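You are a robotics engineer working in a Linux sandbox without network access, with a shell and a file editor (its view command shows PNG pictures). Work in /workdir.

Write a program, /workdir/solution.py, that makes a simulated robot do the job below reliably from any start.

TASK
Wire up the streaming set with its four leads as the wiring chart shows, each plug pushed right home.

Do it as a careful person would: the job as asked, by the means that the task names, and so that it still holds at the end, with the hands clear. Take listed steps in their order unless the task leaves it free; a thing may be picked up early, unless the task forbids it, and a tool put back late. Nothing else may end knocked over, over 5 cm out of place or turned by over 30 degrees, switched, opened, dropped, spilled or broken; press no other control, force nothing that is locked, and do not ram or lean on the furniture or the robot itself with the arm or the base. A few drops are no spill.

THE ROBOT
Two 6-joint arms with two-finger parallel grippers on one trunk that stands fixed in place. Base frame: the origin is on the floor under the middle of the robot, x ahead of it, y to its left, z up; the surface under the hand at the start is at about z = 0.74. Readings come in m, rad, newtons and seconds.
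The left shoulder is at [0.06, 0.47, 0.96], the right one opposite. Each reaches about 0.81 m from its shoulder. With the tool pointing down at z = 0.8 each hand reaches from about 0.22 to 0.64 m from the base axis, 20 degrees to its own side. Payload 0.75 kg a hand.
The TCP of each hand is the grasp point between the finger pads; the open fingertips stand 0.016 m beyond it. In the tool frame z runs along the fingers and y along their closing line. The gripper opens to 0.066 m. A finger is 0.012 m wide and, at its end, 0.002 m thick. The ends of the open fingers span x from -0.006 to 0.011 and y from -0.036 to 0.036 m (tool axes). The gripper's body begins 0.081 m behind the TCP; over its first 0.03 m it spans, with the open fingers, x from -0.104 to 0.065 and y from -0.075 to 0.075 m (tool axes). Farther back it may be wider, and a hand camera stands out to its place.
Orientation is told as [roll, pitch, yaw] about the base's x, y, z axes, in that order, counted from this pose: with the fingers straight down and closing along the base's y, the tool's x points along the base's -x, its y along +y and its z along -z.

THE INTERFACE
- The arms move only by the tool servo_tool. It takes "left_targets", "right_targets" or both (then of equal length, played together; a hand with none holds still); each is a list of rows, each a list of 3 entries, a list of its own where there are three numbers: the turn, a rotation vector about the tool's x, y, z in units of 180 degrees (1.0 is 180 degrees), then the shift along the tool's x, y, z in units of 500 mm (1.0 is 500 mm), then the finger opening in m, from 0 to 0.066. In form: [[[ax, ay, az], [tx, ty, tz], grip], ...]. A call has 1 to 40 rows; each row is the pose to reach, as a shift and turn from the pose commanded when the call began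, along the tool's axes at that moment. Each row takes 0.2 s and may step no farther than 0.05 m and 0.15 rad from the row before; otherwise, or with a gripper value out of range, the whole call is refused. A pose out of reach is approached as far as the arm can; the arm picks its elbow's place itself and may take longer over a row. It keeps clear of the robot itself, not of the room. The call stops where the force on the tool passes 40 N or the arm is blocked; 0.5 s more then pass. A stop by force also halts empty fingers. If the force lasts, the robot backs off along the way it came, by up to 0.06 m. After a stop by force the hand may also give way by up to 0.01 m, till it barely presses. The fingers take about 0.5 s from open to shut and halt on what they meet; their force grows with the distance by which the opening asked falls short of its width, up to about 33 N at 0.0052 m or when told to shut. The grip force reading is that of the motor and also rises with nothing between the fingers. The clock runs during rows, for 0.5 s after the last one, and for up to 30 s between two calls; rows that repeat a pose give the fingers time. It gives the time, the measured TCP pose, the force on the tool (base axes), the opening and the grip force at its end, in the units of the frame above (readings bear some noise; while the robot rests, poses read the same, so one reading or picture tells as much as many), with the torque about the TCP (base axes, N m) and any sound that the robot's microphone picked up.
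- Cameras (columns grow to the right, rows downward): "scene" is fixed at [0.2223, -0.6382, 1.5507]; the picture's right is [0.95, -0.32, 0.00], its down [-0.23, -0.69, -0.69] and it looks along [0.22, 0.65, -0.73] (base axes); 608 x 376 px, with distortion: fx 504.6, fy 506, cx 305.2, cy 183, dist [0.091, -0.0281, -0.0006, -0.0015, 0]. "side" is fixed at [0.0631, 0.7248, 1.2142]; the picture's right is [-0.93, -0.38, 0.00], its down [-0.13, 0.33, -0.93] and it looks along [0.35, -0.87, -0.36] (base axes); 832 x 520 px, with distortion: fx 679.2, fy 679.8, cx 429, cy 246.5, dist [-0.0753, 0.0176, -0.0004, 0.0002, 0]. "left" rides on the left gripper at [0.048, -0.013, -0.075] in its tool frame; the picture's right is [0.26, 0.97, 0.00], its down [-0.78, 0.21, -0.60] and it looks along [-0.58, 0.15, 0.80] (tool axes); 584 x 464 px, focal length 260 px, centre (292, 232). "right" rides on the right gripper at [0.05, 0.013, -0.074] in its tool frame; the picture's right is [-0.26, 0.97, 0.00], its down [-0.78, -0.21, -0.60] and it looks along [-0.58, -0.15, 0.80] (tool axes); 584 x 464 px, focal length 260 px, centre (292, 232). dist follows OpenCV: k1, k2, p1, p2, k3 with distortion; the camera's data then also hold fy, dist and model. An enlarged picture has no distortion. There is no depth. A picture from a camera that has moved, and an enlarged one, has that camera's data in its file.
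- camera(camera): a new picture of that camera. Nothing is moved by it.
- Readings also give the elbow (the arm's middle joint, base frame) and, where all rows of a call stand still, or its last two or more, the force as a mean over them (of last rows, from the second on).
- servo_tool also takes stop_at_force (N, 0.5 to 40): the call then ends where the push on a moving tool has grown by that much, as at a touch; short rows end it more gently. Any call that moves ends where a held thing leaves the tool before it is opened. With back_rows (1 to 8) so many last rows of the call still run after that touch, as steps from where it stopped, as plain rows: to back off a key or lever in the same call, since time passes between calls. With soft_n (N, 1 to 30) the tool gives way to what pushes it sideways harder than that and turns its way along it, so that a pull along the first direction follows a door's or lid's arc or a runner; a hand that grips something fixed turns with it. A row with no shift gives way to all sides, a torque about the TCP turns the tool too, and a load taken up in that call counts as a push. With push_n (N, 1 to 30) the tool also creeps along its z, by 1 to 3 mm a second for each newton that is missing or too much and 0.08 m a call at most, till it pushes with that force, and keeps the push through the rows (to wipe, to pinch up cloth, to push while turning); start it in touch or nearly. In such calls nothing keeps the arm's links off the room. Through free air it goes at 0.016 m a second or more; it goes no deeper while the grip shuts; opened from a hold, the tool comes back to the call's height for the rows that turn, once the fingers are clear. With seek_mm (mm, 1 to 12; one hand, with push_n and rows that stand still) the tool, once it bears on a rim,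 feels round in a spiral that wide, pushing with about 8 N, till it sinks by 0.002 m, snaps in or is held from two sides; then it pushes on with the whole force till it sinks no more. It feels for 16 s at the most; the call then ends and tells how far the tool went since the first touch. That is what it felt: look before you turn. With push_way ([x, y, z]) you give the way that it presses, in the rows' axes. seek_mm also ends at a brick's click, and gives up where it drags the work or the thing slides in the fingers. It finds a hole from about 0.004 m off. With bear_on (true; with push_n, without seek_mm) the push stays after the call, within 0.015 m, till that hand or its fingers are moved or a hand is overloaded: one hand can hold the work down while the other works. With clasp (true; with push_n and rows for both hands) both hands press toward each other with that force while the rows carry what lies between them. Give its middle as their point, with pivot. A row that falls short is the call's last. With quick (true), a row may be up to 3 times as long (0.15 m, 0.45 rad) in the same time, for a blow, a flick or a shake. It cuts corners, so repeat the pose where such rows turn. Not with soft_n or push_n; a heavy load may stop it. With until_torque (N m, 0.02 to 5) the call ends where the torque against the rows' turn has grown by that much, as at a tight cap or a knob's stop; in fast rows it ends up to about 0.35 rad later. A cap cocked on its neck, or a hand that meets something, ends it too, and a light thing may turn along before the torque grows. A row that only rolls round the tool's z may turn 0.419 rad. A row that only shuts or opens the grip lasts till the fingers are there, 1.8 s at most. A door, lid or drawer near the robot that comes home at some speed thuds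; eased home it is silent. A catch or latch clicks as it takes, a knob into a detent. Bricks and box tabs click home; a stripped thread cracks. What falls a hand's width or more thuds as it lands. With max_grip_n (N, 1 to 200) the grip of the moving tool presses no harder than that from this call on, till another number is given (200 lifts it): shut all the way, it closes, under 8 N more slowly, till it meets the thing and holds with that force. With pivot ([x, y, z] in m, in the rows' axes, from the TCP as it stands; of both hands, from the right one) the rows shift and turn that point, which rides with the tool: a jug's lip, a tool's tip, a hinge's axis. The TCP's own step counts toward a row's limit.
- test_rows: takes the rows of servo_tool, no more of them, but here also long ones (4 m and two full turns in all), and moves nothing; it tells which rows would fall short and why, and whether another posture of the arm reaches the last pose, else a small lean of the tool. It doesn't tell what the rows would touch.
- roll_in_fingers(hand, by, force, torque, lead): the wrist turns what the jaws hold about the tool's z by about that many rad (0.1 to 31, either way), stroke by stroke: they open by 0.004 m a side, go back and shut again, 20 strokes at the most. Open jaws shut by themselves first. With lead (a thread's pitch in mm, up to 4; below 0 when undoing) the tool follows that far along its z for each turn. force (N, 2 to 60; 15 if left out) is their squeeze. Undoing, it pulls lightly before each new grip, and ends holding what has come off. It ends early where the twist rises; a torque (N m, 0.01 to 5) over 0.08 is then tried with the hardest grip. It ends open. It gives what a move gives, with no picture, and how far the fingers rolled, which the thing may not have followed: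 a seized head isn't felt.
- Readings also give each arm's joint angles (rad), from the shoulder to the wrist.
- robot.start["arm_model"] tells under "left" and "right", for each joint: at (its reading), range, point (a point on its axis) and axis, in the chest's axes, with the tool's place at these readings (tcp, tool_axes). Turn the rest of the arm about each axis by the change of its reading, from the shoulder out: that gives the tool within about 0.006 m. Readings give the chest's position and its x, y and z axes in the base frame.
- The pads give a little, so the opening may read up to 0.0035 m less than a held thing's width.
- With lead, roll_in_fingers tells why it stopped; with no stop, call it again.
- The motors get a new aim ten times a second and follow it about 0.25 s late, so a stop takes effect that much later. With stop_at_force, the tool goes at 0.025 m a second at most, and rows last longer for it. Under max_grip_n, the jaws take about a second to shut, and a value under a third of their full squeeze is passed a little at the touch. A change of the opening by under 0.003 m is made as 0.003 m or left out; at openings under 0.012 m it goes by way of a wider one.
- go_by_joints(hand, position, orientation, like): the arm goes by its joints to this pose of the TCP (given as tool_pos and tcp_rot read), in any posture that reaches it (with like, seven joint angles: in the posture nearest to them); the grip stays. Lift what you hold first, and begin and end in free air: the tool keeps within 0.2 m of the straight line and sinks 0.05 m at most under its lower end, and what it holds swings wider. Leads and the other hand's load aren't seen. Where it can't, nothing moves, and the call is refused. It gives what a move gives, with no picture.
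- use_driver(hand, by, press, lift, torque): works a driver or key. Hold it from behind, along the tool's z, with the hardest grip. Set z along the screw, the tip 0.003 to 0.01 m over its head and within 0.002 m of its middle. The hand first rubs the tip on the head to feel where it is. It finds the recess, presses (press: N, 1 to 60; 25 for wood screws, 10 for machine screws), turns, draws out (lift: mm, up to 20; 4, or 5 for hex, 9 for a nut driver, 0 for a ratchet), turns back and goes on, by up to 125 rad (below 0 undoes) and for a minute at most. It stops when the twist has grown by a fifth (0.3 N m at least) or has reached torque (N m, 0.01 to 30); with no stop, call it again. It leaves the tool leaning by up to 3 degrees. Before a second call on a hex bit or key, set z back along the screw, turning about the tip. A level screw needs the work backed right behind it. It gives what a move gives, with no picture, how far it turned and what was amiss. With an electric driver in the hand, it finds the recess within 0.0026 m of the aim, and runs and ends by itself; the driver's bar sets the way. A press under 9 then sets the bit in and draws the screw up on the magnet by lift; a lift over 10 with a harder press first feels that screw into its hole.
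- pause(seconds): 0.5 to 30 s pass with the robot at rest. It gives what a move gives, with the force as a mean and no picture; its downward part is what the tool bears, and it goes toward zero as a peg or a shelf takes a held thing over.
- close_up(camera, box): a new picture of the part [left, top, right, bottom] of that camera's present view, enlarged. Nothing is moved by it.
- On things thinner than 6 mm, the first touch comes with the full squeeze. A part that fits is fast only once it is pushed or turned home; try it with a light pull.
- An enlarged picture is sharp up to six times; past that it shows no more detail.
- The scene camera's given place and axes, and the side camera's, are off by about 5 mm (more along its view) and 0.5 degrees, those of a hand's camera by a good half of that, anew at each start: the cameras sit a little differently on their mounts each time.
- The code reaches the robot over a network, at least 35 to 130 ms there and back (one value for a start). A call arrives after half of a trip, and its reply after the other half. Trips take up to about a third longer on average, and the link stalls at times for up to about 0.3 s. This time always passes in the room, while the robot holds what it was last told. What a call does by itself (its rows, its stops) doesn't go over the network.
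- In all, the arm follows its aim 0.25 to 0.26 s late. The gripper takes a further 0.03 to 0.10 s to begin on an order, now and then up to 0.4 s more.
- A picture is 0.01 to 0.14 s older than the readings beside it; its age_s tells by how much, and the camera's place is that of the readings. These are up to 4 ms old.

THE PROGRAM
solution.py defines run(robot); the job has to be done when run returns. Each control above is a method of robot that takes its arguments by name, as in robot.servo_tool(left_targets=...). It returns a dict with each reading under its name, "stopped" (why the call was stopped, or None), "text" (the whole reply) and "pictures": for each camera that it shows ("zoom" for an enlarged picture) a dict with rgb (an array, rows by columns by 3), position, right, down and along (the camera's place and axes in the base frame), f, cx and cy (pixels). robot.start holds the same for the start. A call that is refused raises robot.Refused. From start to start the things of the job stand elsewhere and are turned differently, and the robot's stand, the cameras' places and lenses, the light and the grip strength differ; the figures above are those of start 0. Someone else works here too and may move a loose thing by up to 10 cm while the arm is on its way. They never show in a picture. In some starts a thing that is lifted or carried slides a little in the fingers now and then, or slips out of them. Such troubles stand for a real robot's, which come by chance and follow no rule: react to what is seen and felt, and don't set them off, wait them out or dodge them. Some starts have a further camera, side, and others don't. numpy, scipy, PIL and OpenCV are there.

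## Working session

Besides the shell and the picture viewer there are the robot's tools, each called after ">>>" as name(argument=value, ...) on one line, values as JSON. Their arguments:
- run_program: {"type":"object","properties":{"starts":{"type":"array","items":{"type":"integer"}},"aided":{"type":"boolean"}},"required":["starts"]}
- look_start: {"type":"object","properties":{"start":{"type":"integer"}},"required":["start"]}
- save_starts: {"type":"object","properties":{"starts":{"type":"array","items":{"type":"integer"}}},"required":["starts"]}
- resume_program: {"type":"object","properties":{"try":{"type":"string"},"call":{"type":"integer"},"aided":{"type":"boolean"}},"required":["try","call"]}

Start 0 reads:
time_s: 0.0
left_tool_pos: [0.3289, 0.1292, 0.9911]
left_tcp_rot: [0.016, 0.014, -0.004]
left_wrist_force: [-1.2, -0.2, -0.2]
left_torque: [0.04, -0.02, 0.0]
left_finger_gap: 0.066
left_grasp_force: 0.1
left_joint angles: [0.902, 0.283, 0.0, 1.422, 0.002, 1.456, 0.897]
left_elbow: [0.1482, 0.3591, 1.2311]
right_tool_pos: [0.2609, -0.124, 1.0829]
right_tcp_rot: [-0.017, 0.009, 0.003]
right_wrist_force: [0.8, 0.1, 0.2]
right_torque: [0.0, -0.01, 0.0]
right_finger_gap: 0.066
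right_grasp_force: 0.1
right_joint angles: [1.045, 0.157, 0.0, 1.293, 0.0, 1.71, 1.042]
right_elbow: [0.1128, -0.3781, 1.2471]
chest position: [0.0, -0.0002, 0.96]
chest axes: [[1.0, 0.0, 0.0], [0.0, 1.0, 0.0], [0.0, 0.0, 1.0]]
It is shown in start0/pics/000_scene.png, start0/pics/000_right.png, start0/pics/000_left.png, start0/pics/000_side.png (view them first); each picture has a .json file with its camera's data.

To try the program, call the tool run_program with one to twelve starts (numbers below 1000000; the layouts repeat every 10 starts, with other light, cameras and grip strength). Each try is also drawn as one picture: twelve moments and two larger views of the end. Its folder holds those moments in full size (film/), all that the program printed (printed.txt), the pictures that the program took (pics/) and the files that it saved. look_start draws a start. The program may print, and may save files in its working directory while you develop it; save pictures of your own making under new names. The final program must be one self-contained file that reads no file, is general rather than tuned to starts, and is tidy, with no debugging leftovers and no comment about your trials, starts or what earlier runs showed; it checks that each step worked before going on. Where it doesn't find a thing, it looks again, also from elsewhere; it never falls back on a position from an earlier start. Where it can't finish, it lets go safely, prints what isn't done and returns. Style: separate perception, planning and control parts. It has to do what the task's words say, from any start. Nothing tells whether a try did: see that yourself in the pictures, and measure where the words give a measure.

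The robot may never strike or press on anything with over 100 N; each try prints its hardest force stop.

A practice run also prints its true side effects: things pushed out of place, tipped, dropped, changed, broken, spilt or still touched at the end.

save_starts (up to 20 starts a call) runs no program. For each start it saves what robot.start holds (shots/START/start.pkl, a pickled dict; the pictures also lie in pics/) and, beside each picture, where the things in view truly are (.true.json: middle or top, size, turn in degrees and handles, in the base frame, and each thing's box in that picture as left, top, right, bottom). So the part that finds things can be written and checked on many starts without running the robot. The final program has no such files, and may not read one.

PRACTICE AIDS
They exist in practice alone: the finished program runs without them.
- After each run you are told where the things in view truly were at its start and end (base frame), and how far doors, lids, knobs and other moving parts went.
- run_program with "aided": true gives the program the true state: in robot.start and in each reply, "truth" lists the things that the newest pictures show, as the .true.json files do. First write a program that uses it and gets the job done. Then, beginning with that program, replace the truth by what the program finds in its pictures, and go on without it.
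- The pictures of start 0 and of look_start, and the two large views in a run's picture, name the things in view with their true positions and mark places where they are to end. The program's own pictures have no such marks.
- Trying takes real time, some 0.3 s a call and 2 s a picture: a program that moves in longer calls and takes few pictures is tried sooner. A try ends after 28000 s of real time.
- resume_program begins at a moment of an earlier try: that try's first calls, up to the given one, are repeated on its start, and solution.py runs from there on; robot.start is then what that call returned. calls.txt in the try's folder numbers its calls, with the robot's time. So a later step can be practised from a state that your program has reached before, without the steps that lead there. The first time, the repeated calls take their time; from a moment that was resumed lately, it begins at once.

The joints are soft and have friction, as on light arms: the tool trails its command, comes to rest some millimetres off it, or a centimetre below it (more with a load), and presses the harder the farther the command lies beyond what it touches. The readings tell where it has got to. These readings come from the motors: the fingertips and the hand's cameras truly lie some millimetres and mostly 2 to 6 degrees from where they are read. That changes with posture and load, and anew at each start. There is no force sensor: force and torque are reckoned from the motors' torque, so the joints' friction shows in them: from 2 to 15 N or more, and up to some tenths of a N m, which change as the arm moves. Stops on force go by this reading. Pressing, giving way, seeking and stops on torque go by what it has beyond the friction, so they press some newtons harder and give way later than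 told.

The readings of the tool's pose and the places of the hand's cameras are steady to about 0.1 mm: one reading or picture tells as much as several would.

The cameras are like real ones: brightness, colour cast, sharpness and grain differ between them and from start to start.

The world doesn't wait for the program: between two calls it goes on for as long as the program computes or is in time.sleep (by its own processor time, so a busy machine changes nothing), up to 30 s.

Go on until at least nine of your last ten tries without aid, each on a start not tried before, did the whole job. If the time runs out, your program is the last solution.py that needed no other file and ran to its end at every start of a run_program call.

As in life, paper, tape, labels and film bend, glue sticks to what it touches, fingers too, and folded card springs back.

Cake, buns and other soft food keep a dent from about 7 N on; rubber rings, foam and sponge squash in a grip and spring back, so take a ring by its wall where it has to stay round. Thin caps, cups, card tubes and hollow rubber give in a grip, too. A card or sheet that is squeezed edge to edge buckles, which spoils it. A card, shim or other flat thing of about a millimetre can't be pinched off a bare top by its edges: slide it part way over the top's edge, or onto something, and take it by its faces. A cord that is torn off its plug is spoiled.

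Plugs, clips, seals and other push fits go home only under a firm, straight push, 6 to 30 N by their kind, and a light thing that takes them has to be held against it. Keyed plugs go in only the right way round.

```bash
cd /workdir; ls -laR . | head -50; for f in start0/pics/*.json; do echo $f; cat $f; echo; done; nproc; free -g; python3 -c "import cv2,scipy,numpy;print(cv2.__version__,scipy.__version__,numpy.__version__)"; pip list 2>/dev/null
```

```text
.:
total 16
drwxr-xr-x  4 agent agent 4096 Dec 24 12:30 .
drwxr-xr-x 22 root  root  4096 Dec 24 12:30 ..
drwxr-xr-x  2 agent agent 4096 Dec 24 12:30 pics
drwxr-xr-x  3 agent agent 4096 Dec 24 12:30 start0

./pics:
total 8
drwxr-xr-x 2 agent agent 4096 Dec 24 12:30 .
drwxr-xr-x 4 agent agent 4096 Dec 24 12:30 ..

./start0:
total 12
drwxr-xr-x 3 agent agent 4096 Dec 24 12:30 .
drwxr-xr-x 4 agent agent 4096 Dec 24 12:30 ..
drwxr-xr-x 2 agent agent 4096 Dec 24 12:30 pics

./start0/pics:
total 1768
drwxr-xr-x 2 agent agent   4096 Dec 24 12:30 .
drwxr-xr-x 3 agent agent   4096 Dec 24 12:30 ..
-rw-r--r-- 1 agent agent    197 Jan  1  1970 000_left.json
-rw-r--r-- 1 agent agent 414342 Jan  1  1970 000_left.png
-rw-r--r-- 1 agent agent    198 Jan  1  1970 000_right.json
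-rw-r--r-- 1 agent agent 399114 Jan  1  1970 000_right.png
-rw-r--r-- 1 agent agent    278 Jan  1  1970 000_scene.json
-rw-r--r-- 1 agent agent 345110 Jan  1  1970 000_scene.png
-rw-r--r-- 1 agent agent    277 Jan  1  1970 000_side.json
-rw-r--r-- 1 agent agent 616488 Jan  1  1970 000_side.png
start0/pics/000_left.json
{"position": [0.2822, 0.1155, 1.0665], "right": [-0.2515, 0.9676, 0.0191], "down": [0.7842, 0.1922, 0.5901], "along": [0.5673, 0.1634, -0.8071], "f": 260.5, "cx": 292.0, "cy": 232.0, "age_s": 0.04}
start0/pics/000_right.json
{"position": [0.2118, -0.1099, 1.1572], "right": [0.254, 0.9671, -0.0168], "down": [0.7805, -0.1946, 0.594], "along": [0.5712, -0.164, -0.8043], "f": 260.5, "cx": 292.0, "cy": 232.0, "age_s": 0.039}
start0/pics/000_scene.json
{"position": [0.2223, -0.6382, 1.5507], "right": [0.9476, -0.3194, 0.0], "down": [-0.2323, -0.6892, -0.6863], "along": [0.2192, 0.6504, -0.7273], "f": 504.6, "cx": 305.2, "cy": 183.0, "fy": 506.0, "dist": [0.091, -0.0281, -0.0006, -0.0015, 0], "model": "radial", "age_s": 0.044}
start0/pics/000_side.json
{"position": [0.0631, 0.7248, 1.2142], "right": [-0.9265, -0.3762, 0.0], "down": [-0.1336, 0.329, -0.9348], "along": [0.3517, -0.8661, -0.3551], "f": 679.2, "cx": 429.0, "cy": 246.5, "fy": 679.8, "dist": [-0.0753, 0.0176, -0.0004, 0.0002, 0], "model": "radial", "age_s": 0.021}
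2
               total        used        free      shared  buff/cache   available
Mem:               3           0           3           0           0           3
Swap:              0           0           0
4.12.0 1.16.1 2.3.5
```

View /workdir/start0/pics/000_scene.png

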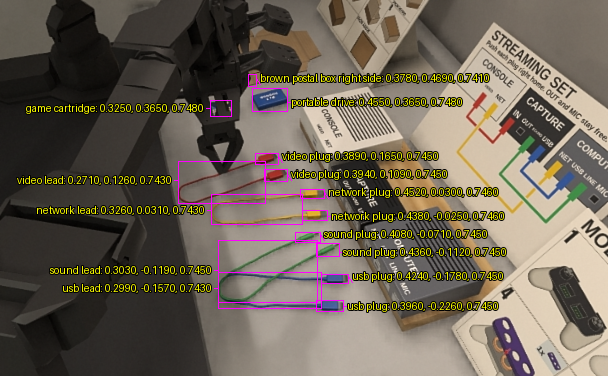

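View /workdir/start0/pics/000_right.png

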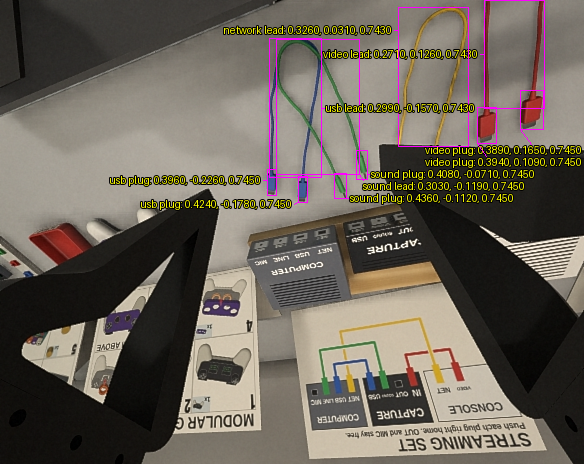

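View /workdir/start0/pics/000_left.png

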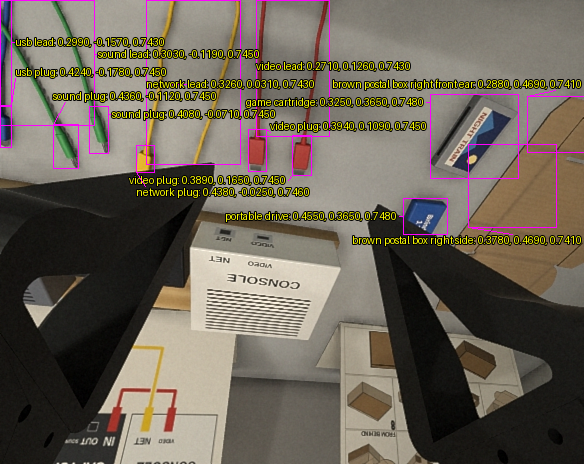

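View /workdir/start0/pics/000_side.png

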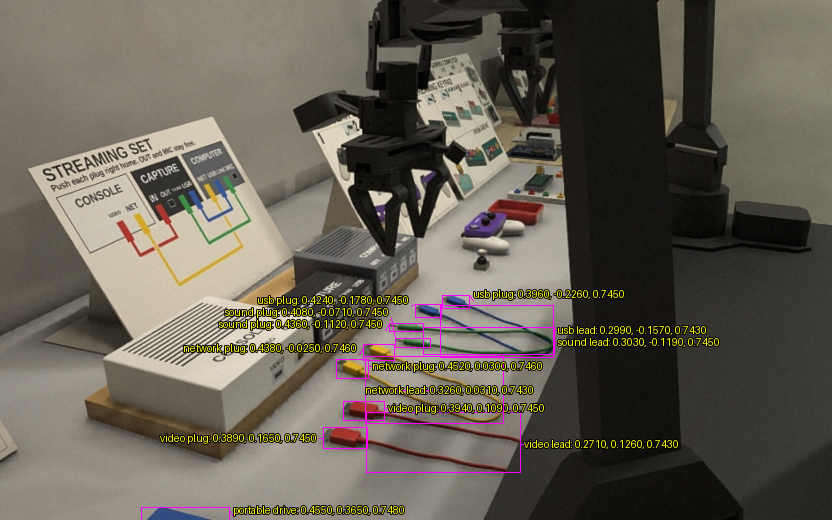

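>>> save_starts(starts=[0,1,2,3,4,5,6,7,8,9,10,11,12,13,14,15,16,17,18,19])

```text
shots/0: start.pkl, pics/000_scene.true.json, pics/000_right.true.json, pics/000_left.true.json, pics/000_side.true.json
shots/1: start.pkl, pics/000_scene.true.json, pics/000_right.true.json, pics/000_left.true.json, pics/000_side.true.json
shots/2: start.pkl, pics/000_scene.true.json, pics/000_right.true.json, pics/000_left.true.json, pics/000_side.true.json
shots/3: start.pkl, pics/000_scene.true.json, pics/000_right.true.json, pics/000_left.true.json, pics/000_side.true.json
shots/4: start.pkl, pics/000_scene.true.json, pics/000_right.true.json, pics/000_left.true.json, pics/000_side.true.json
shots/5: start.pkl, pics/000_scene.true.json, pics/000_right.true.json, pics/000_left.true.json, pics/000_side.true.json
shots/6: start.pkl, pics/000_scene.true.json, pics/000_right.true.json, pics/000_left.true.json, pics/000_side.true.json
shots/7: start.pkl, pics/000_scene.true.json, pics/000_right.true.json, pics/000_left.true.json, pics/000_side.true.json
shots/8: start.pkl, pics/000_scene.true.json, pics/000_right.true.json, pics/000_left.true.json, pics/000_side.true.json
shots/9: start.pkl, pics/000_scene.true.json, pics/000_right.true.json, pics/000_left.true.json, pics/000_side.true.json
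shots/10: start.pkl, pics/000_scene.true.json, pics/000_right.true.json, pics/000_left.true.json, pics/000_side.true.json
shots/11: start.pkl, pics/000_scene.true.json, pics/000_right.true.json, pics/000_left.true.json, pics/000_side.true.json
shots/12: start.pkl, pics/000_scene.true.json, pics/000_right.true.json, pics/000_left.true.json, pics/000_side.true.json
shots/13: start.pkl, pics/000_scene.true.json, pics/000_right.true.json, pics/000_left.true.json, pics/000_side.true.json
shots/14: start.pkl, pics/000_scene.true.json, pics/000_right.true.json, pics/000_left.true.json, pics/000_side.true.json
shots/15: start.pkl, pics/000_scene.true.json, pics/000_right.true.json, pics/000_left.true.json, pics/000_side.true.json
shots/16: start.pkl, pics/000_scene.true.json, pics/000_right.true.json, pics/000_left.true.json, pics/000_side.true.json
shots/17: start.pkl, pics/000_scene.true.json, pics/000_right.true.json, pics/000_left.true.json, pics/000_side.true.json
shots/18: start.pkl, pics/000_scene.true.json, pics/000_right.true.json, pics/000_left.true.json, pics/000_side.true.json
shots/19: start.pkl, pics/000_scene.true.json, pics/000_right.true.json, pics/000_left.true.json, pics/000_side.true.json
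```

```bash
cd /workdir; ls shots/0 shots/0/pics; cat shots/0/pics/000_scene.true.json; echo; python3 -c "
import pickle,pprint
s=pickle.load(open('shots/0/start.pkl','rb'))
for k,v in s.items():
    if k=='pictures':
        for c,p in v.items(): print(c,{a:(b if a!='rgb' else b.shape) for a,b in p.items()})
    else: print(k); pprint.pprint(v,width=200)
"
```

```text
shots/0:
pics
start.pkl

shots/0/pics:
000_left.json
000_left.png
000_left.true.json
000_right.json
000_right.png
000_right.true.json
000_scene.json
000_scene.png
000_scene.true.json
000_side.json
000_side.png
000_side.true.json
{"time_s": 0.0, "things": [{"name": "video lead", "centre": [0.271, 0.126, 0.743], "corners": [[0.191, 0.141, 0.742], [0.196, 0.1, 0.742], [0.37, 0.107, 0.745], [0.365, 0.163, 0.745]], "top_z": 0.746, "box": [178, 161, 265, 203]}, {"name": "video plug", "centre": [0.389, 0.165, 0.745], "size": [0.02, 0.011, 0.051], "yaw": -85.0, "tilt": 90, "foot_top_z": [0.74, 0.751], "box": [255, 153, 278, 164]}, {"name": "video plug", "centre": [0.394, 0.109, 0.745], "size": [0.02, 0.011, 0.051], "yaw": -85.0, "tilt": 90, "foot_top_z": [0.74, 0.751], "box": [264, 169, 287, 181]}, {"name": "network lead", "centre": [0.326, 0.031, 0.743], "corners": [[0.246, 0.029, 0.742], [0.416, -0.019, 0.746], [0.429, 0.035, 0.746], [0.251, 0.069, 0.742]], "top_z": 0.747, "box": [211, 194, 302, 224]}, {"name": "network plug", "centre": [0.452, 0.03, 0.746], "size": [0.015, 0.013, 0.051], "yaw": -104.0, "tilt": 90, "foot_top_z": [0.74, 0.753], "box": [300, 189, 324, 198]}, {"name": "network plug", "centre": [0.438, -0.025, 0.746], "size": [0.015, 0.013, 0.051], "yaw": -104.0, "tilt": 90, "foot_top_z": [0.74, 0.753], "box": [302, 210, 327, 220]}, {"name": "sound lead", "centre": [0.303, -0.119, 0.745], "corners":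 [[0.221, -0.123, 0.747], [0.231, -0.157, 0.746], [0.412, -0.117, 0.745], [0.384, -0.074, 0.745]], "top_z": 0.747, "box": [218, 240, 317, 302]}, {"name": "sound plug", "centre": [0.408, -0.071, 0.745], "size": [0.01, 0.01, 0.052], "yaw": -84.0, "tilt": 90, "foot_top_z": [0.74, 0.75], "box": [295, 232, 320, 242]}, {"name": "sound plug", "centre": [0.436, -0.112, 0.745], "size": [0.01, 0.01, 0.052], "yaw": -79.0, "tilt": 90, "foot_top_z": [0.74, 0.75], "box": [316, 243, 339, 256]}, {"name": "usb lead", "centre": [0.299, -0.157, 0.743], "corners": [[0.22, -0.146, 0.742], [0.375, -0.219, 0.745], [0.403, -0.171, 0.745], [0.233, -0.108, 0.742]], "top_z": 0.745, "box": [218, 272, 321, 308]}, {"name": "usb plug", "centre": [0.424, -0.178, 0.745], "size": [0.016, 0.01, 0.049], "yaw": -108.0, "tilt": 90, "foot_top_z": [0.74, 0.749], "box": [321, 274, 348, 283]}, {"name": "usb plug", "centre": [0.396, -0.226, 0.745], "size": [0.016, 0.01, 0.049], "yaw": -110.0, "tilt": 90, "foot_top_z": [0.74, 0.749], "box": [316, 300, 343, 311]}, {"name": "game cartridge", "centre": [0.325, 0.365, 0.748], "size": [0.086, 0.054, 0.016], "yaw": -6.0, "tilt": 0, "foot_top_z": [0.74, 0.756], "box": [210, 100, 231, 116]}, {"name": "portable drive", "centre": [0.455, 0.365, 0.748], "size": [0.08, 0.05, 0.016], "yaw": 5.0, "tilt": 0, "foot_top_z": [0.74, 0.756], "box": [252, 88, 287, 111]}, {"name": "brown postal box right front ear", "centre": [0.288, 0.469, 0.741], "handles": [[0.266, 0.474, 0.741]], "moves": "turns", "axis": [0.0, 1.0, 0.0], "pivot": [0.318, 0.469, 0.741], "now": -0.0, "shut_open": [90.0, 0.0]}, {"name": "brown postal box right side", "centre": [0.378, 0.469, 0.741], "moves": "turns", "axis": [-1.0, 0.0, 0.0], "pivot": [0.378, 0.493, 0.741], "now": 0.0, "shut_open": [90.0, 0.0], "box":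 [248, 74, 256, 86]}]}
stopped
None
text
('time_s: 0.0\n'
 'left_tool_pos: [0.3289, 0.1292, 0.9911]\n'
 'left_tcp_rot: [0.016, 0.014, -0.004]\n'
 'left_wrist_force: [-1.2, -0.2, -0.2]\n'
 'left_torque: [0.04, -0.02, 0.0]\n'
 'left_finger_gap: 0.066\n'
 'left_grasp_force: 0.1\n'
 'left_joint angles: [0.902, 0.283, 0.0, 1.422, 0.002, 1.456, 0.897]\n'
 'left_elbow: [0.1482, 0.3591, 1.2311]\n'
 'right_tool_pos: [0.2609, -0.124, 1.0829]\n'
 'right_tcp_rot: [-0.017, 0.009, 0.003]\n'
 'right_wrist_force: [0.8, 0.1, 0.2]\n'
 'right_torque: [0.0, -0.01, 0.0]\n'
 'right_finger_gap: 0.066\n'
 'right_grasp_force: 0.1\n'
 'right_joint angles: [1.045, 0.157, 0.0, 1.293, 0.0, 1.71, 1.042]\n'
 'right_elbow: [0.1128, -0.3781, 1.2471]\n'
 'chest position: [0.0, -0.0002, 0.96]\n'
 'chest axes: [[1.0, 0.0, 0.0], [0.0, 1.0, 0.0], [0.0, 0.0, 1.0]]')
time_s
0.0
left_tool_pos
[0.3289, 0.1292, 0.9911]
left_tcp_rot
[0.016, 0.014, -0.004]
left_wrist_force
[-1.2, -0.2, -0.2]
left_torque
[0.04, -0.02, 0.0]
left_finger_gap
0.066
left_grasp_force
0.1
left_joint angles
[0.902, 0.283, 0.0, 1.422, 0.002, 1.456, 0.897]
left_elbow
[0.1482, 0.3591, 1.2311]
right_tool_pos
[0.2609, -0.124, 1.0829]
right_tcp_rot
[-0.017, 0.009, 0.003]
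right_wrist_force
[0.8, 0.1, 0.2]
right_torque
[0.0, -0.01, 0.0]
right_finger_gap
0.066
right_grasp_force
0.1
right_joint angles
[1.045, 0.157, 0.0, 1.293, 0.0, 1.71, 1.042]
right_elbow
[0.1128, -0.3781, 1.2471]
chest position
[0.0, -0.0002, 0.96]
chest axes
[[1.0, 0.0, 0.0], [0.0, 1.0, 0.0], [0.0, 0.0, 1.0]]
scene {'position': array([ 0.2223, -0.6382,  1.5507]), 'right': array([ 0.9476, -0.3194,  0.    ]), 'down': array([-0.2323, -0.6892, -0.6863]), 'along': array([ 0.2192,  0.6504, -0.7273]), 'f': 504.6, 'cx': 305.2, 'cy': 183.0, 'fy': 506.0, 'dist': array([ 0.091 , -0.0281, -0.0006, -0.0015,  0.    ]), 'model': 'radial', 'age_s': 0.044, 'rgb': (376, 608, 3)}
right {'position': array([ 0.2118, -0.1099,  1.1572]), 'right': array([ 0.254 ,  0.9671, -0.0168]), 'down': array([ 0.7805, -0.1946,  0.594 ]), 'along': array([ 0.5712, -0.164 , -0.8043]), 'f': 260.5, 'cx': 292.0, 'cy': 232.0, 'age_s': 0.039, 'rgb': (464, 584, 3)}
left {'position': array([0.2822, 0.1155, 1.0665]), 'right': array([-0.2515,  0.9676,  0.0191]), 'down': array([0.7842, 0.1922, 0.5901]), 'along': array([ 0.5673,  0.1634, -0.8071]), 'f': 260.5, 'cx': 292.0, 'cy': 232.0, 'age_s': 0.04, 'rgb': (464, 584, 3)}
side {'position': array([0.0631, 0.7248, 1.2142]), 'right': array([-0.9265, -0.3762,  0.    ]), 'down': array([-0.1336,  0.329 , -0.9348]), 'along': array([ 0.3517, -0.8661, -0.3551]), 'f': 679.2, 'cx': 429.0, 'cy': 246.5, 'fy': 679.8, 'dist': array([-0.0753,  0.0176, -0.0004,  0.0002,  0.    ]), 'model': 'radial', 'age_s': 0.021, 'rgb': (520, 832, 3)}
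arm_model
{'left': {'at': [0.90181, 0.28344, 0.0, 1.42314, 0.00244, 1.4563, 0.89675],
          'axis': [[0.0, 0.0, -1.0], [0.7844, 0.6202, 0.0], [0.0, 0.0, 0.0], [0.7844, 0.6202, 0.0], [-0.6145, 0.7772, 0.1353], [0.7842, 0.6205, -0.0024], [0.015, -0.0152, 0.9998]],
          'point': [[0.06, 0.47, -0.048], [0.06, 0.47, 0.0], [0.06, 0.47, 0.0], [0.1475, 0.3593, 0.2714], [0.2704, 0.2039, 0.2443], [0.3319, 0.1262, 0.2308], [0.3303, 0.1278, 0.1261]],
          'range': [[-3.05433, 3.05433], [-1.81514, 1.22173], [0.0, 0.0], [0.03491, 3.10669], [-3.05433, 3.05433], [-1.8326, 2.19911], [-3.05433, 3.05433]],
          'slides': [False, False, False, False, False, False, False],
          'tcp': [0.3289, 0.1292, 0.0311],
          'tool_axes': [[-0.9999, 0.0038, 0.0143], [0.0041, 0.9999, 0.0151], [-0.0143, 0.0152, -0.9998]]},
 'right': {'at': [1.04458, 0.15743, 0.0, 1.29381, 0.0, 1.70972, 1.04109],
           'axis': [[0.0, 0.0, 1.0], [-0.8647, 0.5023, 0.0], [0.0, 0.0, 0.0], [-0.8647, 0.5023, 0.0], [0.4987, 0.8586, 0.1192], [-0.8647, 0.5023, 0.0001], [-0.0098, -0.0168, -0.9998]],
           'point': [[0.06, -0.47, -0.0481], [0.06, -0.47, 0.0], [0.06, -0.47, 0.0], [0.1132, -0.3785, 0.2869], [0.2129, -0.2067, 0.3108], [0.2628, -0.1209, 0.3227], [0.2617, -0.1226, 0.218]],
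           'range': [[-3.05433, 3.05433], [-1.81514, 1.22173], [0.0, 0.0], [0.03491, 3.10669], [-3.05433, 3.05433], [-1.8326, 2.19911], [-3.05433, 3.05433]],
           'slides': [False, False, False, False, False, False, False],
           'tcp': [0.2609, -0.1242, 0.123],
           'tool_axes': [[-1.0, -0.0026, 0.0091], [-0.0028, 0.9999, -0.0168], [-0.009, -0.0168, -0.9998]]}}
```

```bash
cd /workdir; mkdir -p v; python3 -c "
import pickle,cv2,numpy as np
ims=[]
for i in range(10):
    s=pickle.load(open(f'shots/{i}/start.pkl','rb'))
    print(i,{c:(p['rgb'].shape,np.round(p['position'],2).tolist(),p['f']) for c,p in s['pictures'].items()},s['left_tool_pos'],s['right_tool_pos'],s['chest position'] if 'chest position' in s else None)
    im=s['pictures']['scene']['rgb'][...,::-1]
    ims.append(cv2.resize(im,(608,376)))
ims+= [ims[0]*0]*2
cv2.imwrite('v/a.png',np.vstack([np.hstack(ims[i*3:i*3+3]) for i in range(4)]))
"
```

```text
0 {'scene': ((376, 608, 3), [0.22, -0.64, 1.55], 504.6), 'right': ((464, 584, 3), [0.21, -0.11, 1.16], 260.5), 'left': ((464, 584, 3), [0.28, 0.12, 1.07], 260.5), 'side': ((520, 832, 3), [0.06, 0.72, 1.21], 679.2)} [0.3289, 0.1292, 0.9911] [0.2609, -0.124, 1.0829] [0.0, -0.0002, 0.96]
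1 {'scene': ((376, 608, 3), [-0.01, -0.91, 1.08], 497.2), 'right': ((464, 584, 3), [0.28, -0.25, 1.19], 260.5), 'left': ((464, 584, 3), [0.31, 0.0, 1.06], 260.5), 'side': ((520, 832, 3), [0.17, 0.67, 1.08], 679.2)} [0.3518, 0.0186, 0.9886] [0.325, -0.263, 1.1103] [0.0001, 0.0001, 0.96]
2 {'scene': ((376, 608, 3), [-0.19, -0.47, 1.27], 504.6), 'right': ((464, 584, 3), [0.27, -0.14, 1.11], 260.5), 'left': ((464, 584, 3), [0.27, 0.15, 1.16], 260.5), 'side': ((520, 832, 3), [0.16, 0.81, 1.27], 624.6)} [0.314, 0.1639, 1.0889] [0.3186, -0.1538, 1.0372] [-0.0, -0.0002, 0.9601]
3 {'scene': ((376, 608, 3), [0.16, -0.73, 1.45], 484.6), 'right': ((464, 584, 3), [0.27, -0.14, 1.13], 260.5), 'left': ((464, 584, 3), [0.23, 0.06, 1.14], 260.5), 'side': ((520, 832, 3), [0.29, 0.78, 1.06], 636.6)} [0.2806, 0.0711, 1.069] [0.3184, -0.1539, 1.0561] [-0.0001, -0.0001, 0.96]
4 {'scene': ((376, 608, 3), [0.18, -0.71, 1.36], 495.8), 'right': ((464, 584, 3), [0.27, -0.13, 1.1], 260.5), 'left': ((464, 584, 3), [0.23, 0.06, 1.13], 260.5), 'side': ((520, 832, 3), [0.05, 0.76, 1.09], 645.0)} [0.2791, 0.0754, 1.0575] [0.3213, -0.1464, 1.0285] [-0.0002, 0.0001, 0.9599]
5 {'scene': ((376, 608, 3), [0.13, 0.75, 1.14], 476.0), 'right': ((464, 584, 3), [0.3, -0.21, 1.11], 260.5), 'left': ((464, 584, 3), [0.28, 0.11, 1.07], 260.5), 'side': ((520, 832, 3), [0.06, -0.74, 1.29], 573.5)} [0.3304, 0.1249, 0.991] [0.3504, -0.2276, 1.0308] [0.0, 0.0002, 0.9601]
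6 {'scene': ((376, 608, 3), [-0.24, -0.53, 1.28], 495.1), 'right': ((464, 584, 3), [0.34, -0.24, 1.1], 260.5), 'left': ((464, 584, 3), [0.24, 0.05, 1.14], 260.5), 'side': ((520, 832, 3), [0.19, 0.78, 1.28], 661.8)} [0.282, 0.0666, 1.0637] [0.3865, -0.2487, 1.0287] [0.0002, 0.0001, 0.9602]
7 {'scene': ((376, 608, 3), [0.08, -0.75, 1.4], 461.9), 'right': ((464, 584, 3), [0.27, -0.15, 1.11], 260.5), 'left': ((464, 584, 3), [0.29, 0.08, 1.07], 260.5), 'side': ((520, 832, 3), [0.29, 0.78, 1.3], 616.0)} [0.3399, 0.0969, 0.9907] [0.3143, -0.162, 1.0366] [0.0001, 0.0002, 0.96]
8 {'scene': ((376, 608, 3), [0.18, -0.7, 1.41], 490.6), 'right': ((464, 584, 3), [0.34, -0.2, 1.09], 260.5), 'left': ((464, 584, 3), [0.29, 0.1, 1.07], 260.5), 'side': ((520, 832, 3), [0.1, 0.73, 1.16], 655.1)} [0.3362, 0.1092, 0.991] [0.3854, -0.2182, 1.0127] [-0.0001, -0.0, 0.96]
9 {'scene': ((376, 608, 3), [0.03, -0.81, 1.26], 498.7), 'right': ((464, 584, 3), [0.31, -0.2, 1.09], 260.5), 'left': ((464, 584, 3), [0.23, 0.06, 1.13], 260.5), 'side': ((520, 832, 3), [0.13, 0.7, 1.26], 679.2)} [0.2788, 0.0765, 1.0502] [0.3562, -0.2182, 1.0156] [0.0001, 0.0, 0.9599]
```

View /workdir/v/a.png

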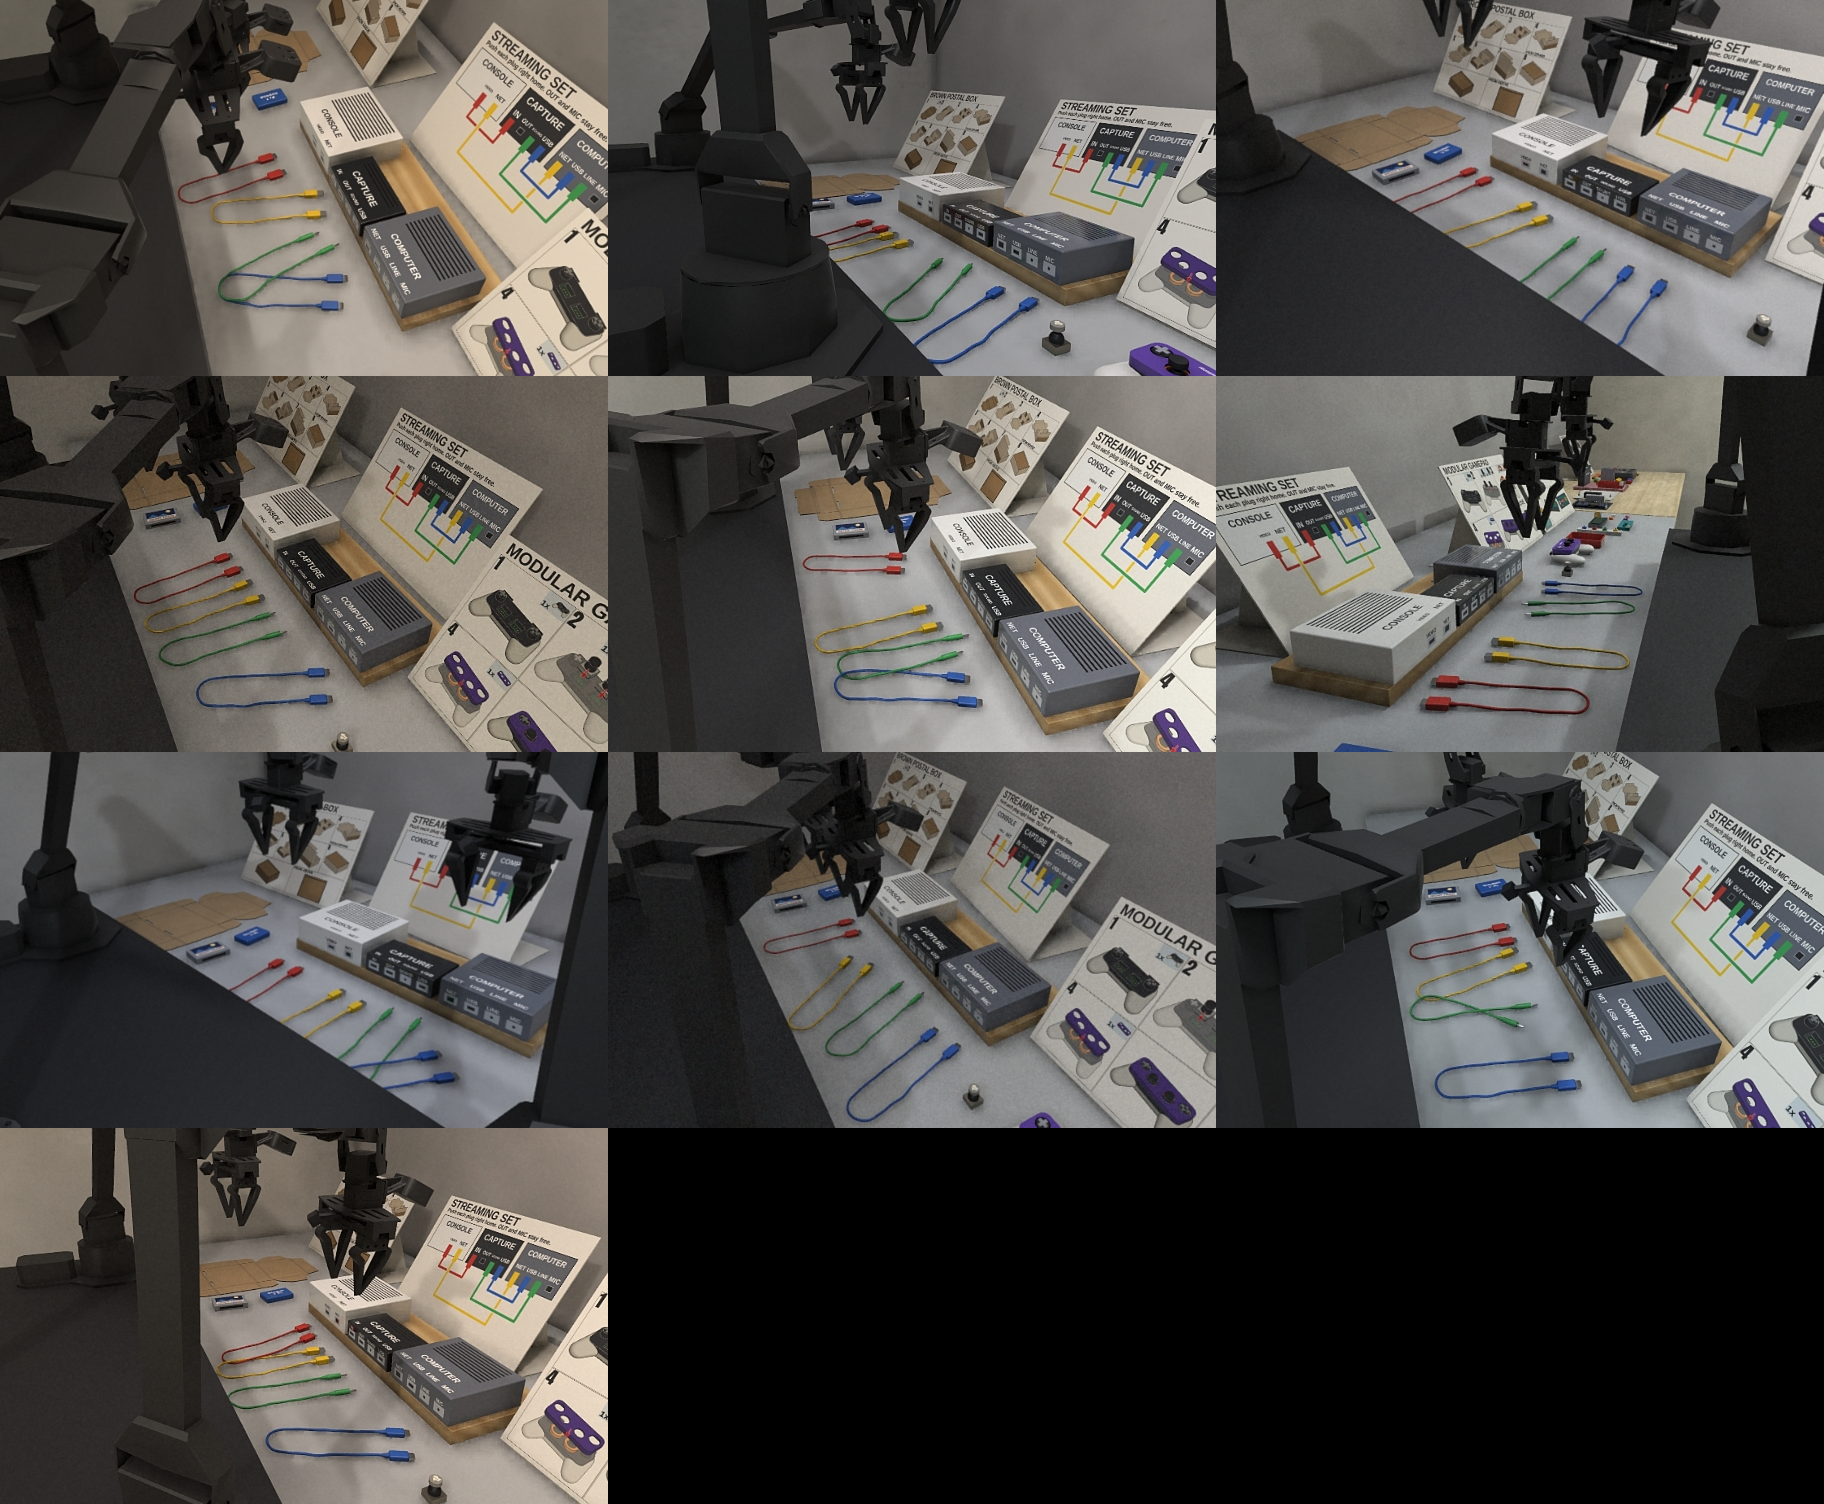

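```bash
cd /workdir; python3 -c "
import json,glob
for i in range(20):
    seen={}
    for f in glob.glob(f'shots/{i}/pics/*.true.json'):
        for t in json.load(open(f))['things']:
            seen[(t['name'],tuple(t['centre']))]=t
    if i<11:
      print('---',i, [f.split('_')[-1][:-10] for f in glob.glob(f'shots/{i}/pics/*.true.json')])
      for k in sorted(seen):
        t=seen[k]
        if 'plug' in k[0]: print(k,t.get('yaw'),t.get('tilt'),t.get('size'),t.get('foot_top_z'))
    if i==0: print(sorted(set(k[0] for k in seen)))
    else: print(len(glob.glob(f'shots/{i}/pics/*.true.json')))
"
```

```text
--- 0 ['side', 'scene', 'right', 'left']
('network plug', (0.438, -0.025, 0.746)) -104.0 90 [0.015, 0.013, 0.051] [0.74, 0.753]
('network plug', (0.452, 0.03, 0.746)) -104.0 90 [0.015, 0.013, 0.051] [0.74, 0.753]
('sound plug', (0.408, -0.071, 0.745)) -84.0 90 [0.01, 0.01, 0.052] [0.74, 0.75]
('sound plug', (0.436, -0.112, 0.745)) -79.0 90 [0.01, 0.01, 0.052] [0.74, 0.75]
('usb plug', (0.396, -0.226, 0.745)) -110.0 90 [0.016, 0.01, 0.049] [0.74, 0.749]
('usb plug', (0.424, -0.178, 0.745)) -108.0 90 [0.016, 0.01, 0.049] [0.74, 0.749]
('video plug', (0.389, 0.165, 0.745)) -85.0 90 [0.02, 0.011, 0.051] [0.74, 0.751]
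('video plug', (0.394, 0.109, 0.745)) -85.0 90 [0.02, 0.011, 0.051] [0.74, 0.751]
['brown postal box right front ear', 'brown postal box right side', 'game cartridge', 'network lead', 'network plug', 'portable drive', 'sound lead', 'sound plug', 'usb lead', 'usb plug', 'video lead', 'video plug']
--- 1 ['side', 'scene', 'right', 'left']
('network plug', (0.387, -0.027, 0.746)) -84.0 90 [0.015, 0.013, 0.051] [0.74, 0.753]
('network plug', (0.393, -0.083, 0.746)) -84.0 90 [0.015, 0.013, 0.051] [0.74, 0.753]
('sound plug', (0.408, -0.194, 0.745)) -53.0 90 [0.01, 0.01, 0.052] [0.74, 0.75]
('sound plug', (0.442, -0.239, 0.745)) -53.0 90 [0.01, 0.01, 0.052] [0.74, 0.75]
('usb plug', (0.427, -0.336, 0.745)) -68.0 90 [0.016, 0.01, 0.049] [0.74, 0.749]
('usb plug', (0.448, -0.388, 0.745)) -68.0 90 [0.016, 0.01, 0.049] [0.74, 0.749]
('video plug', (0.379, 0.077, 0.745)) -75.0 90 [0.02, 0.011, 0.051] [0.74, 0.751]
('video plug', (0.394, 0.023, 0.745)) -75.0 90 [0.02, 0.011, 0.051] [0.74, 0.751]
4
--- 2 ['side', 'scene', 'right', 'left']
('network plug', (0.404, 0.059, 0.746)) -106.0 90 [0.015, 0.013, 0.051] [0.74, 0.753]
('network plug', (0.419, 0.113, 0.746)) -106.0 90 [0.015, 0.013, 0.051] [0.74, 0.753]
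('sound plug', (0.39, -0.024, 0.745)) -87.0 90 [0.01, 0.01, 0.052] [0.74, 0.75]
('sound plug', (0.394, -0.08, 0.745)) -87.0 90 [0.01, 0.01, 0.052] [0.74, 0.75]
('usb plug', (0.385, -0.14, 0.745)) -83.0 90 [0.016, 0.01, 0.049] [0.74, 0.749]
('usb plug', (0.392, -0.195, 0.745)) -83.0 90 [0.016, 0.01, 0.049] [0.74, 0.749]
('video plug', (0.432, 0.25, 0.745)) -94.0 90 [0.02, 0.011, 0.051] [0.74, 0.751]
('video plug', (0.436, 0.305, 0.745)) -94.0 90 [0.02, 0.011, 0.051] [0.74, 0.751]
4
--- 3 ['side', 'scene', 'right', 'left']
('network plug', (0.408, 0.032, 0.746)) -87.0 90 [0.015, 0.013, 0.051] [0.74, 0.753]
('network plug', (0.411, -0.022, 0.746)) -96.0 90 [0.015, 0.013, 0.051] [0.74, 0.753]
('sound plug', (0.411, -0.13, 0.745)) -98.0 90 [0.01, 0.01, 0.052] [0.74, 0.75]
('sound plug', (0.413, -0.074, 0.745)) -94.0 90 [0.01, 0.01, 0.052] [0.74, 0.75]
('usb plug', (0.415, -0.297, 0.745)) -115.0 90 [0.016, 0.01, 0.049] [0.74, 0.749]
('usb plug', (0.438, -0.246, 0.745)) -115.0 90 [0.016, 0.01, 0.049] [0.74, 0.749]
('video plug', (0.403, 0.141, 0.745)) -87.0 90 [0.02, 0.011, 0.051] [0.74, 0.751]
('video plug', (0.406, 0.085, 0.745)) -87.0 90 [0.02, 0.011, 0.051] [0.74, 0.751]
4
--- 4 ['side', 'scene', 'right', 'left']
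('network plug', (0.402, 0.017, 0.746)) -87.0 90 [0.015, 0.013, 0.051] [0.74, 0.753]
('network plug', (0.405, -0.039, 0.746)) -87.0 90 [0.015, 0.013, 0.051] [0.74, 0.753]
('sound plug', (0.417, -0.118, 0.745)) -82.0 90 [0.01, 0.01, 0.052] [0.74, 0.75]
('sound plug', (0.443, -0.076, 0.745)) -92.0 90 [0.01, 0.01, 0.052] [0.74, 0.75]
('usb plug', (0.408, -0.222, 0.745)) -111.0 90 [0.016, 0.01, 0.049] [0.74, 0.749]
('usb plug', (0.408, -0.169, 0.745)) -115.0 90 [0.016, 0.01, 0.049] [0.74, 0.749]
('video plug', (0.386, 0.169, 0.745)) -109.0 90 [0.02, 0.011, 0.051] [0.74, 0.751]
('video plug', (0.404, 0.222, 0.745)) -109.0 90 [0.02, 0.011, 0.051] [0.74, 0.751]
4
--- 5 ['side', 'scene', 'right', 'left']
('network plug', (0.403, 0.079, 0.746)) -79.0 90 [0.015, 0.013, 0.051] [0.74, 0.753]
('network plug', (0.414, 0.024, 0.746)) -79.0 90 [0.015, 0.013, 0.051] [0.74, 0.753]
('sound plug', (0.4, -0.116, 0.745)) -64.0 90 [0.01, 0.01, 0.052] [0.74, 0.75]
('sound plug', (0.424, -0.167, 0.745)) -64.0 90 [0.01, 0.01, 0.052] [0.74, 0.75]
('usb plug', (0.407, -0.251, 0.745)) -74.0 90 [0.016, 0.01, 0.049] [0.74, 0.749]
('usb plug', (0.422, -0.304, 0.745)) -74.0 90 [0.016, 0.01, 0.049] [0.74, 0.749]
('video plug', (0.434, 0.227, 0.745)) -75.0 90 [0.02, 0.011, 0.051] [0.74, 0.751]
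('video plug', (0.448, 0.172, 0.745)) -75.0 90 [0.02, 0.011, 0.051] [0.74, 0.751]
4
--- 6 ['side', 'scene', 'right', 'left']
('network plug', (0.399, -0.019, 0.746)) -94.0 90 [0.015, 0.013, 0.051] [0.74, 0.753]
('network plug', (0.403, 0.037, 0.746)) -94.0 90 [0.015, 0.013, 0.051] [0.74, 0.753]
('sound plug', (0.427, -0.073, 0.745)) -83.0 90 [0.01, 0.01, 0.052] [0.739, 0.751]
('sound plug', (0.438, -0.129, 0.745)) -81.0 90 [0.01, 0.01, 0.052] [0.74, 0.75]
('usb plug', (0.348, -0.24, 0.745)) -121.0 90 [0.016, 0.01, 0.049] [0.74, 0.749]
('usb plug', (0.376, -0.194, 0.745)) -117.0 89 [0.016, 0.01, 0.049] [0.74, 0.75]
('video plug', (0.404, 0.218, 0.745)) -83.0 90 [0.02, 0.011, 0.051] [0.74, 0.751]
('video plug', (0.41, 0.163, 0.745)) -83.0 90 [0.02, 0.011, 0.051] [0.74, 0.751]
4
--- 7 ['side', 'scene', 'right', 'left']
('network plug', (0.359, 0.048, 0.746)) -57.0 90 [0.015, 0.013, 0.051] [0.74, 0.753]
('network plug', (0.39, 0.0, 0.746)) -57.0 90 [0.015, 0.013, 0.051] [0.74, 0.753]
('sound plug', (0.422, -0.082, 0.745)) -69.0 90 [0.01, 0.01, 0.052] [0.74, 0.75]
('sound plug', (0.442, -0.135, 0.745)) -69.0 90 [0.01, 0.01, 0.052] [0.74, 0.75]
('usb plug', (0.412, -0.235, 0.745)) -74.0 90 [0.016, 0.01, 0.049] [0.74, 0.749]
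('usb plug', (0.427, -0.288, 0.745)) -74.0 90 [0.016, 0.01, 0.049] [0.74, 0.749]
('video plug', (0.417, 0.149, 0.745)) -96.0 90 [0.02, 0.011, 0.051] [0.74, 0.751]
('video plug', (0.423, 0.205, 0.745)) -96.0 90 [0.02, 0.011, 0.051] [0.74, 0.751]
4
--- 8 ['side', 'scene', 'right', 'left']
('network plug', (0.415, 0.096, 0.746)) -78.0 90 [0.015, 0.013, 0.051] [0.74, 0.753]
('network plug', (0.427, 0.041, 0.746)) -79.0 90 [0.015, 0.013, 0.051] [0.74, 0.753]
('sound plug', (0.364, -0.098, 0.746)) 44.0 92 [0.01, 0.01, 0.052] [0.739, 0.752]
('sound plug', (0.401, -0.065, 0.745)) 82.0 90 [0.01, 0.01, 0.052] [0.739, 0.75]
('usb plug', (0.409, -0.252, 0.745)) -101.0 90 [0.016, 0.01, 0.049] [0.74, 0.749]
('usb plug', (0.42, -0.198, 0.745)) -101.0 90 [0.016, 0.01, 0.049] [0.74, 0.749]
('video plug', (0.424, 0.137, 0.745)) -90.0 90 [0.02, 0.011, 0.051] [0.74, 0.751]
('video plug', (0.424, 0.193, 0.745)) -90.0 90 [0.02, 0.011, 0.051] [0.74, 0.751]
4
--- 9 ['side', 'scene', 'right', 'left']
('network plug', (0.42, 0.046, 0.746)) -101.0 90 [0.015, 0.013, 0.051] [0.74, 0.753]
('network plug', (0.421, 0.003, 0.746)) -96.0 90 [0.015, 0.013, 0.051] [0.74, 0.753]
('sound plug', (0.408, -0.116, 0.745)) -100.0 90 [0.01, 0.01, 0.052] [0.74, 0.75]
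('sound plug', (0.417, -0.06, 0.745)) -100.0 90 [0.01, 0.01, 0.052] [0.74, 0.75]
('usb plug', (0.405, -0.303, 0.745)) -117.0 90 [0.016, 0.01, 0.049] [0.74, 0.749]
('usb plug', (0.431, -0.253, 0.745)) -117.0 90 [0.016, 0.01, 0.049] [0.74, 0.749]
('video plug', (0.432, 0.108, 0.745)) -70.0 90 [0.02, 0.011, 0.051] [0.74, 0.751]
('video plug', (0.441, 0.159, 0.745)) -75.0 90 [0.02, 0.011, 0.051] [0.74, 0.751]
4
--- 10 ['side', 'scene', 'right', 'left']
('network plug', (0.438, -0.025, 0.746)) -104.0 90 [0.015, 0.013, 0.051] [0.74, 0.753]
('network plug', (0.452, 0.03, 0.746)) -104.0 90 [0.015, 0.013, 0.051] [0.74, 0.753]
('sound plug', (0.408, -0.071, 0.745)) -84.0 90 [0.01, 0.01, 0.052] [0.74, 0.75]
('sound plug', (0.436, -0.112, 0.745)) -79.0 90 [0.01, 0.01, 0.052] [0.74, 0.75]
('usb plug', (0.396, -0.226, 0.745)) -110.0 90 [0.016, 0.01, 0.049] [0.74, 0.749]
('usb plug', (0.424, -0.178, 0.745)) -108.0 90 [0.016, 0.01, 0.049] [0.74, 0.749]
('video plug', (0.389, 0.165, 0.745)) -85.0 90 [0.02, 0.011, 0.051] [0.74, 0.751]
('video plug', (0.394, 0.109, 0.745)) -85.0 90 [0.02, 0.011, 0.051] [0.74, 0.751]
4
4
4
4
4
4
4
4
4
4
```

```bash
cd /workdir; cat > solution.py <<'EOF'
import numpy as np, time, pickle, cv2
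from scipy.spatial.transform import Rotation as Rot
R0=np.diag([-1.,1.,-1.])
def Rof(rpy): return Rot.from_euler('xyz',rpy).as_matrix()@R0
class Arm:
    def __init__(s,robot,h):
        s.r=robot;s.h=h;s.last=robot.start;s.p,s.R=s.read();s.g=0.066
    def read(s):
        return np.array(s.last[s.h+'_tool_pos']),Rof(s.last[s.h+'_tcp_rot'])
    def move(s,p,R,g=None,step=0.03,**k):
        if g is not None: s.g=g
        d=s.R.T@(np.array(p)-s.p); rv=Rot.from_matrix(s.R.T@R).as_rotvec()
        n=int(max(1,np.ceil(np.linalg.norm(d)/step),np.ceil(np.linalg.norm(rv)/0.12)))
        rows=[[list(rv*i/n/np.pi),list(d*i/n/0.5),s.g] for i in range(1,n+1)]
        t=time.time()
        s.last=s.r.servo_tool(**{s.h+'_targets':rows},**k)
        s.p=np.array(p);s.R=R
        pp,RR=s.read()
        print(s.h,'cmd',np.round(p,4),'err',np.round(pp-s.p,4),np.round(np.degrees(Rot.from_matrix(RR@R.T).as_rotvec()),2),s.last['stopped'],s.last[s.h+'_wrist_force'],list(s.last['pictures']),time.time()-t,s.last['time_s'])
        return s.last
def run(robot):
    L=Arm(robot,'left');Rr=Arm(robot,'right')
    print([m for m in dir(robot) if not m.startswith('__')])
    r=Rr.move([0.36,-0.3,1.0],R0)
    print(r['text'], r.keys())
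    r=L.move([0.40,0.12,0.90],R0)
    out=[]
    out.append(robot.camera(camera='left'))
    r=L.move([0.45,0.10,0.80],R0)
    out.append(robot.camera(camera='left'))
    out.append(robot.close_up(camera='left',box=[200,120,400,280]))
    print(out[-1]['text'],{k:(v if k!='rgb' else v.shape) for k,v in out[-1]['pictures']['zoom'].items()})
    r=L.move([0.45,0.0,0.80],R0)
    out.append(robot.camera(camera='left'))
    out.append(robot.close_up(camera='left',box=[200,120,400,280]))
    r=L.move([0.40,0.25,1.0],R0)
    r=Rr.move([0.44,-0.12,0.9],R0)
    r=Rr.move([0.44,-0.12,0.8],R0)
    out.append(robot.camera(camera='right'))
    out.append(robot.close_up(camera='right',box=[200,120,400,280]))
    pickle.dump(out,open('out.pkl','wb'))
EOF
```

```text
(no output)
```

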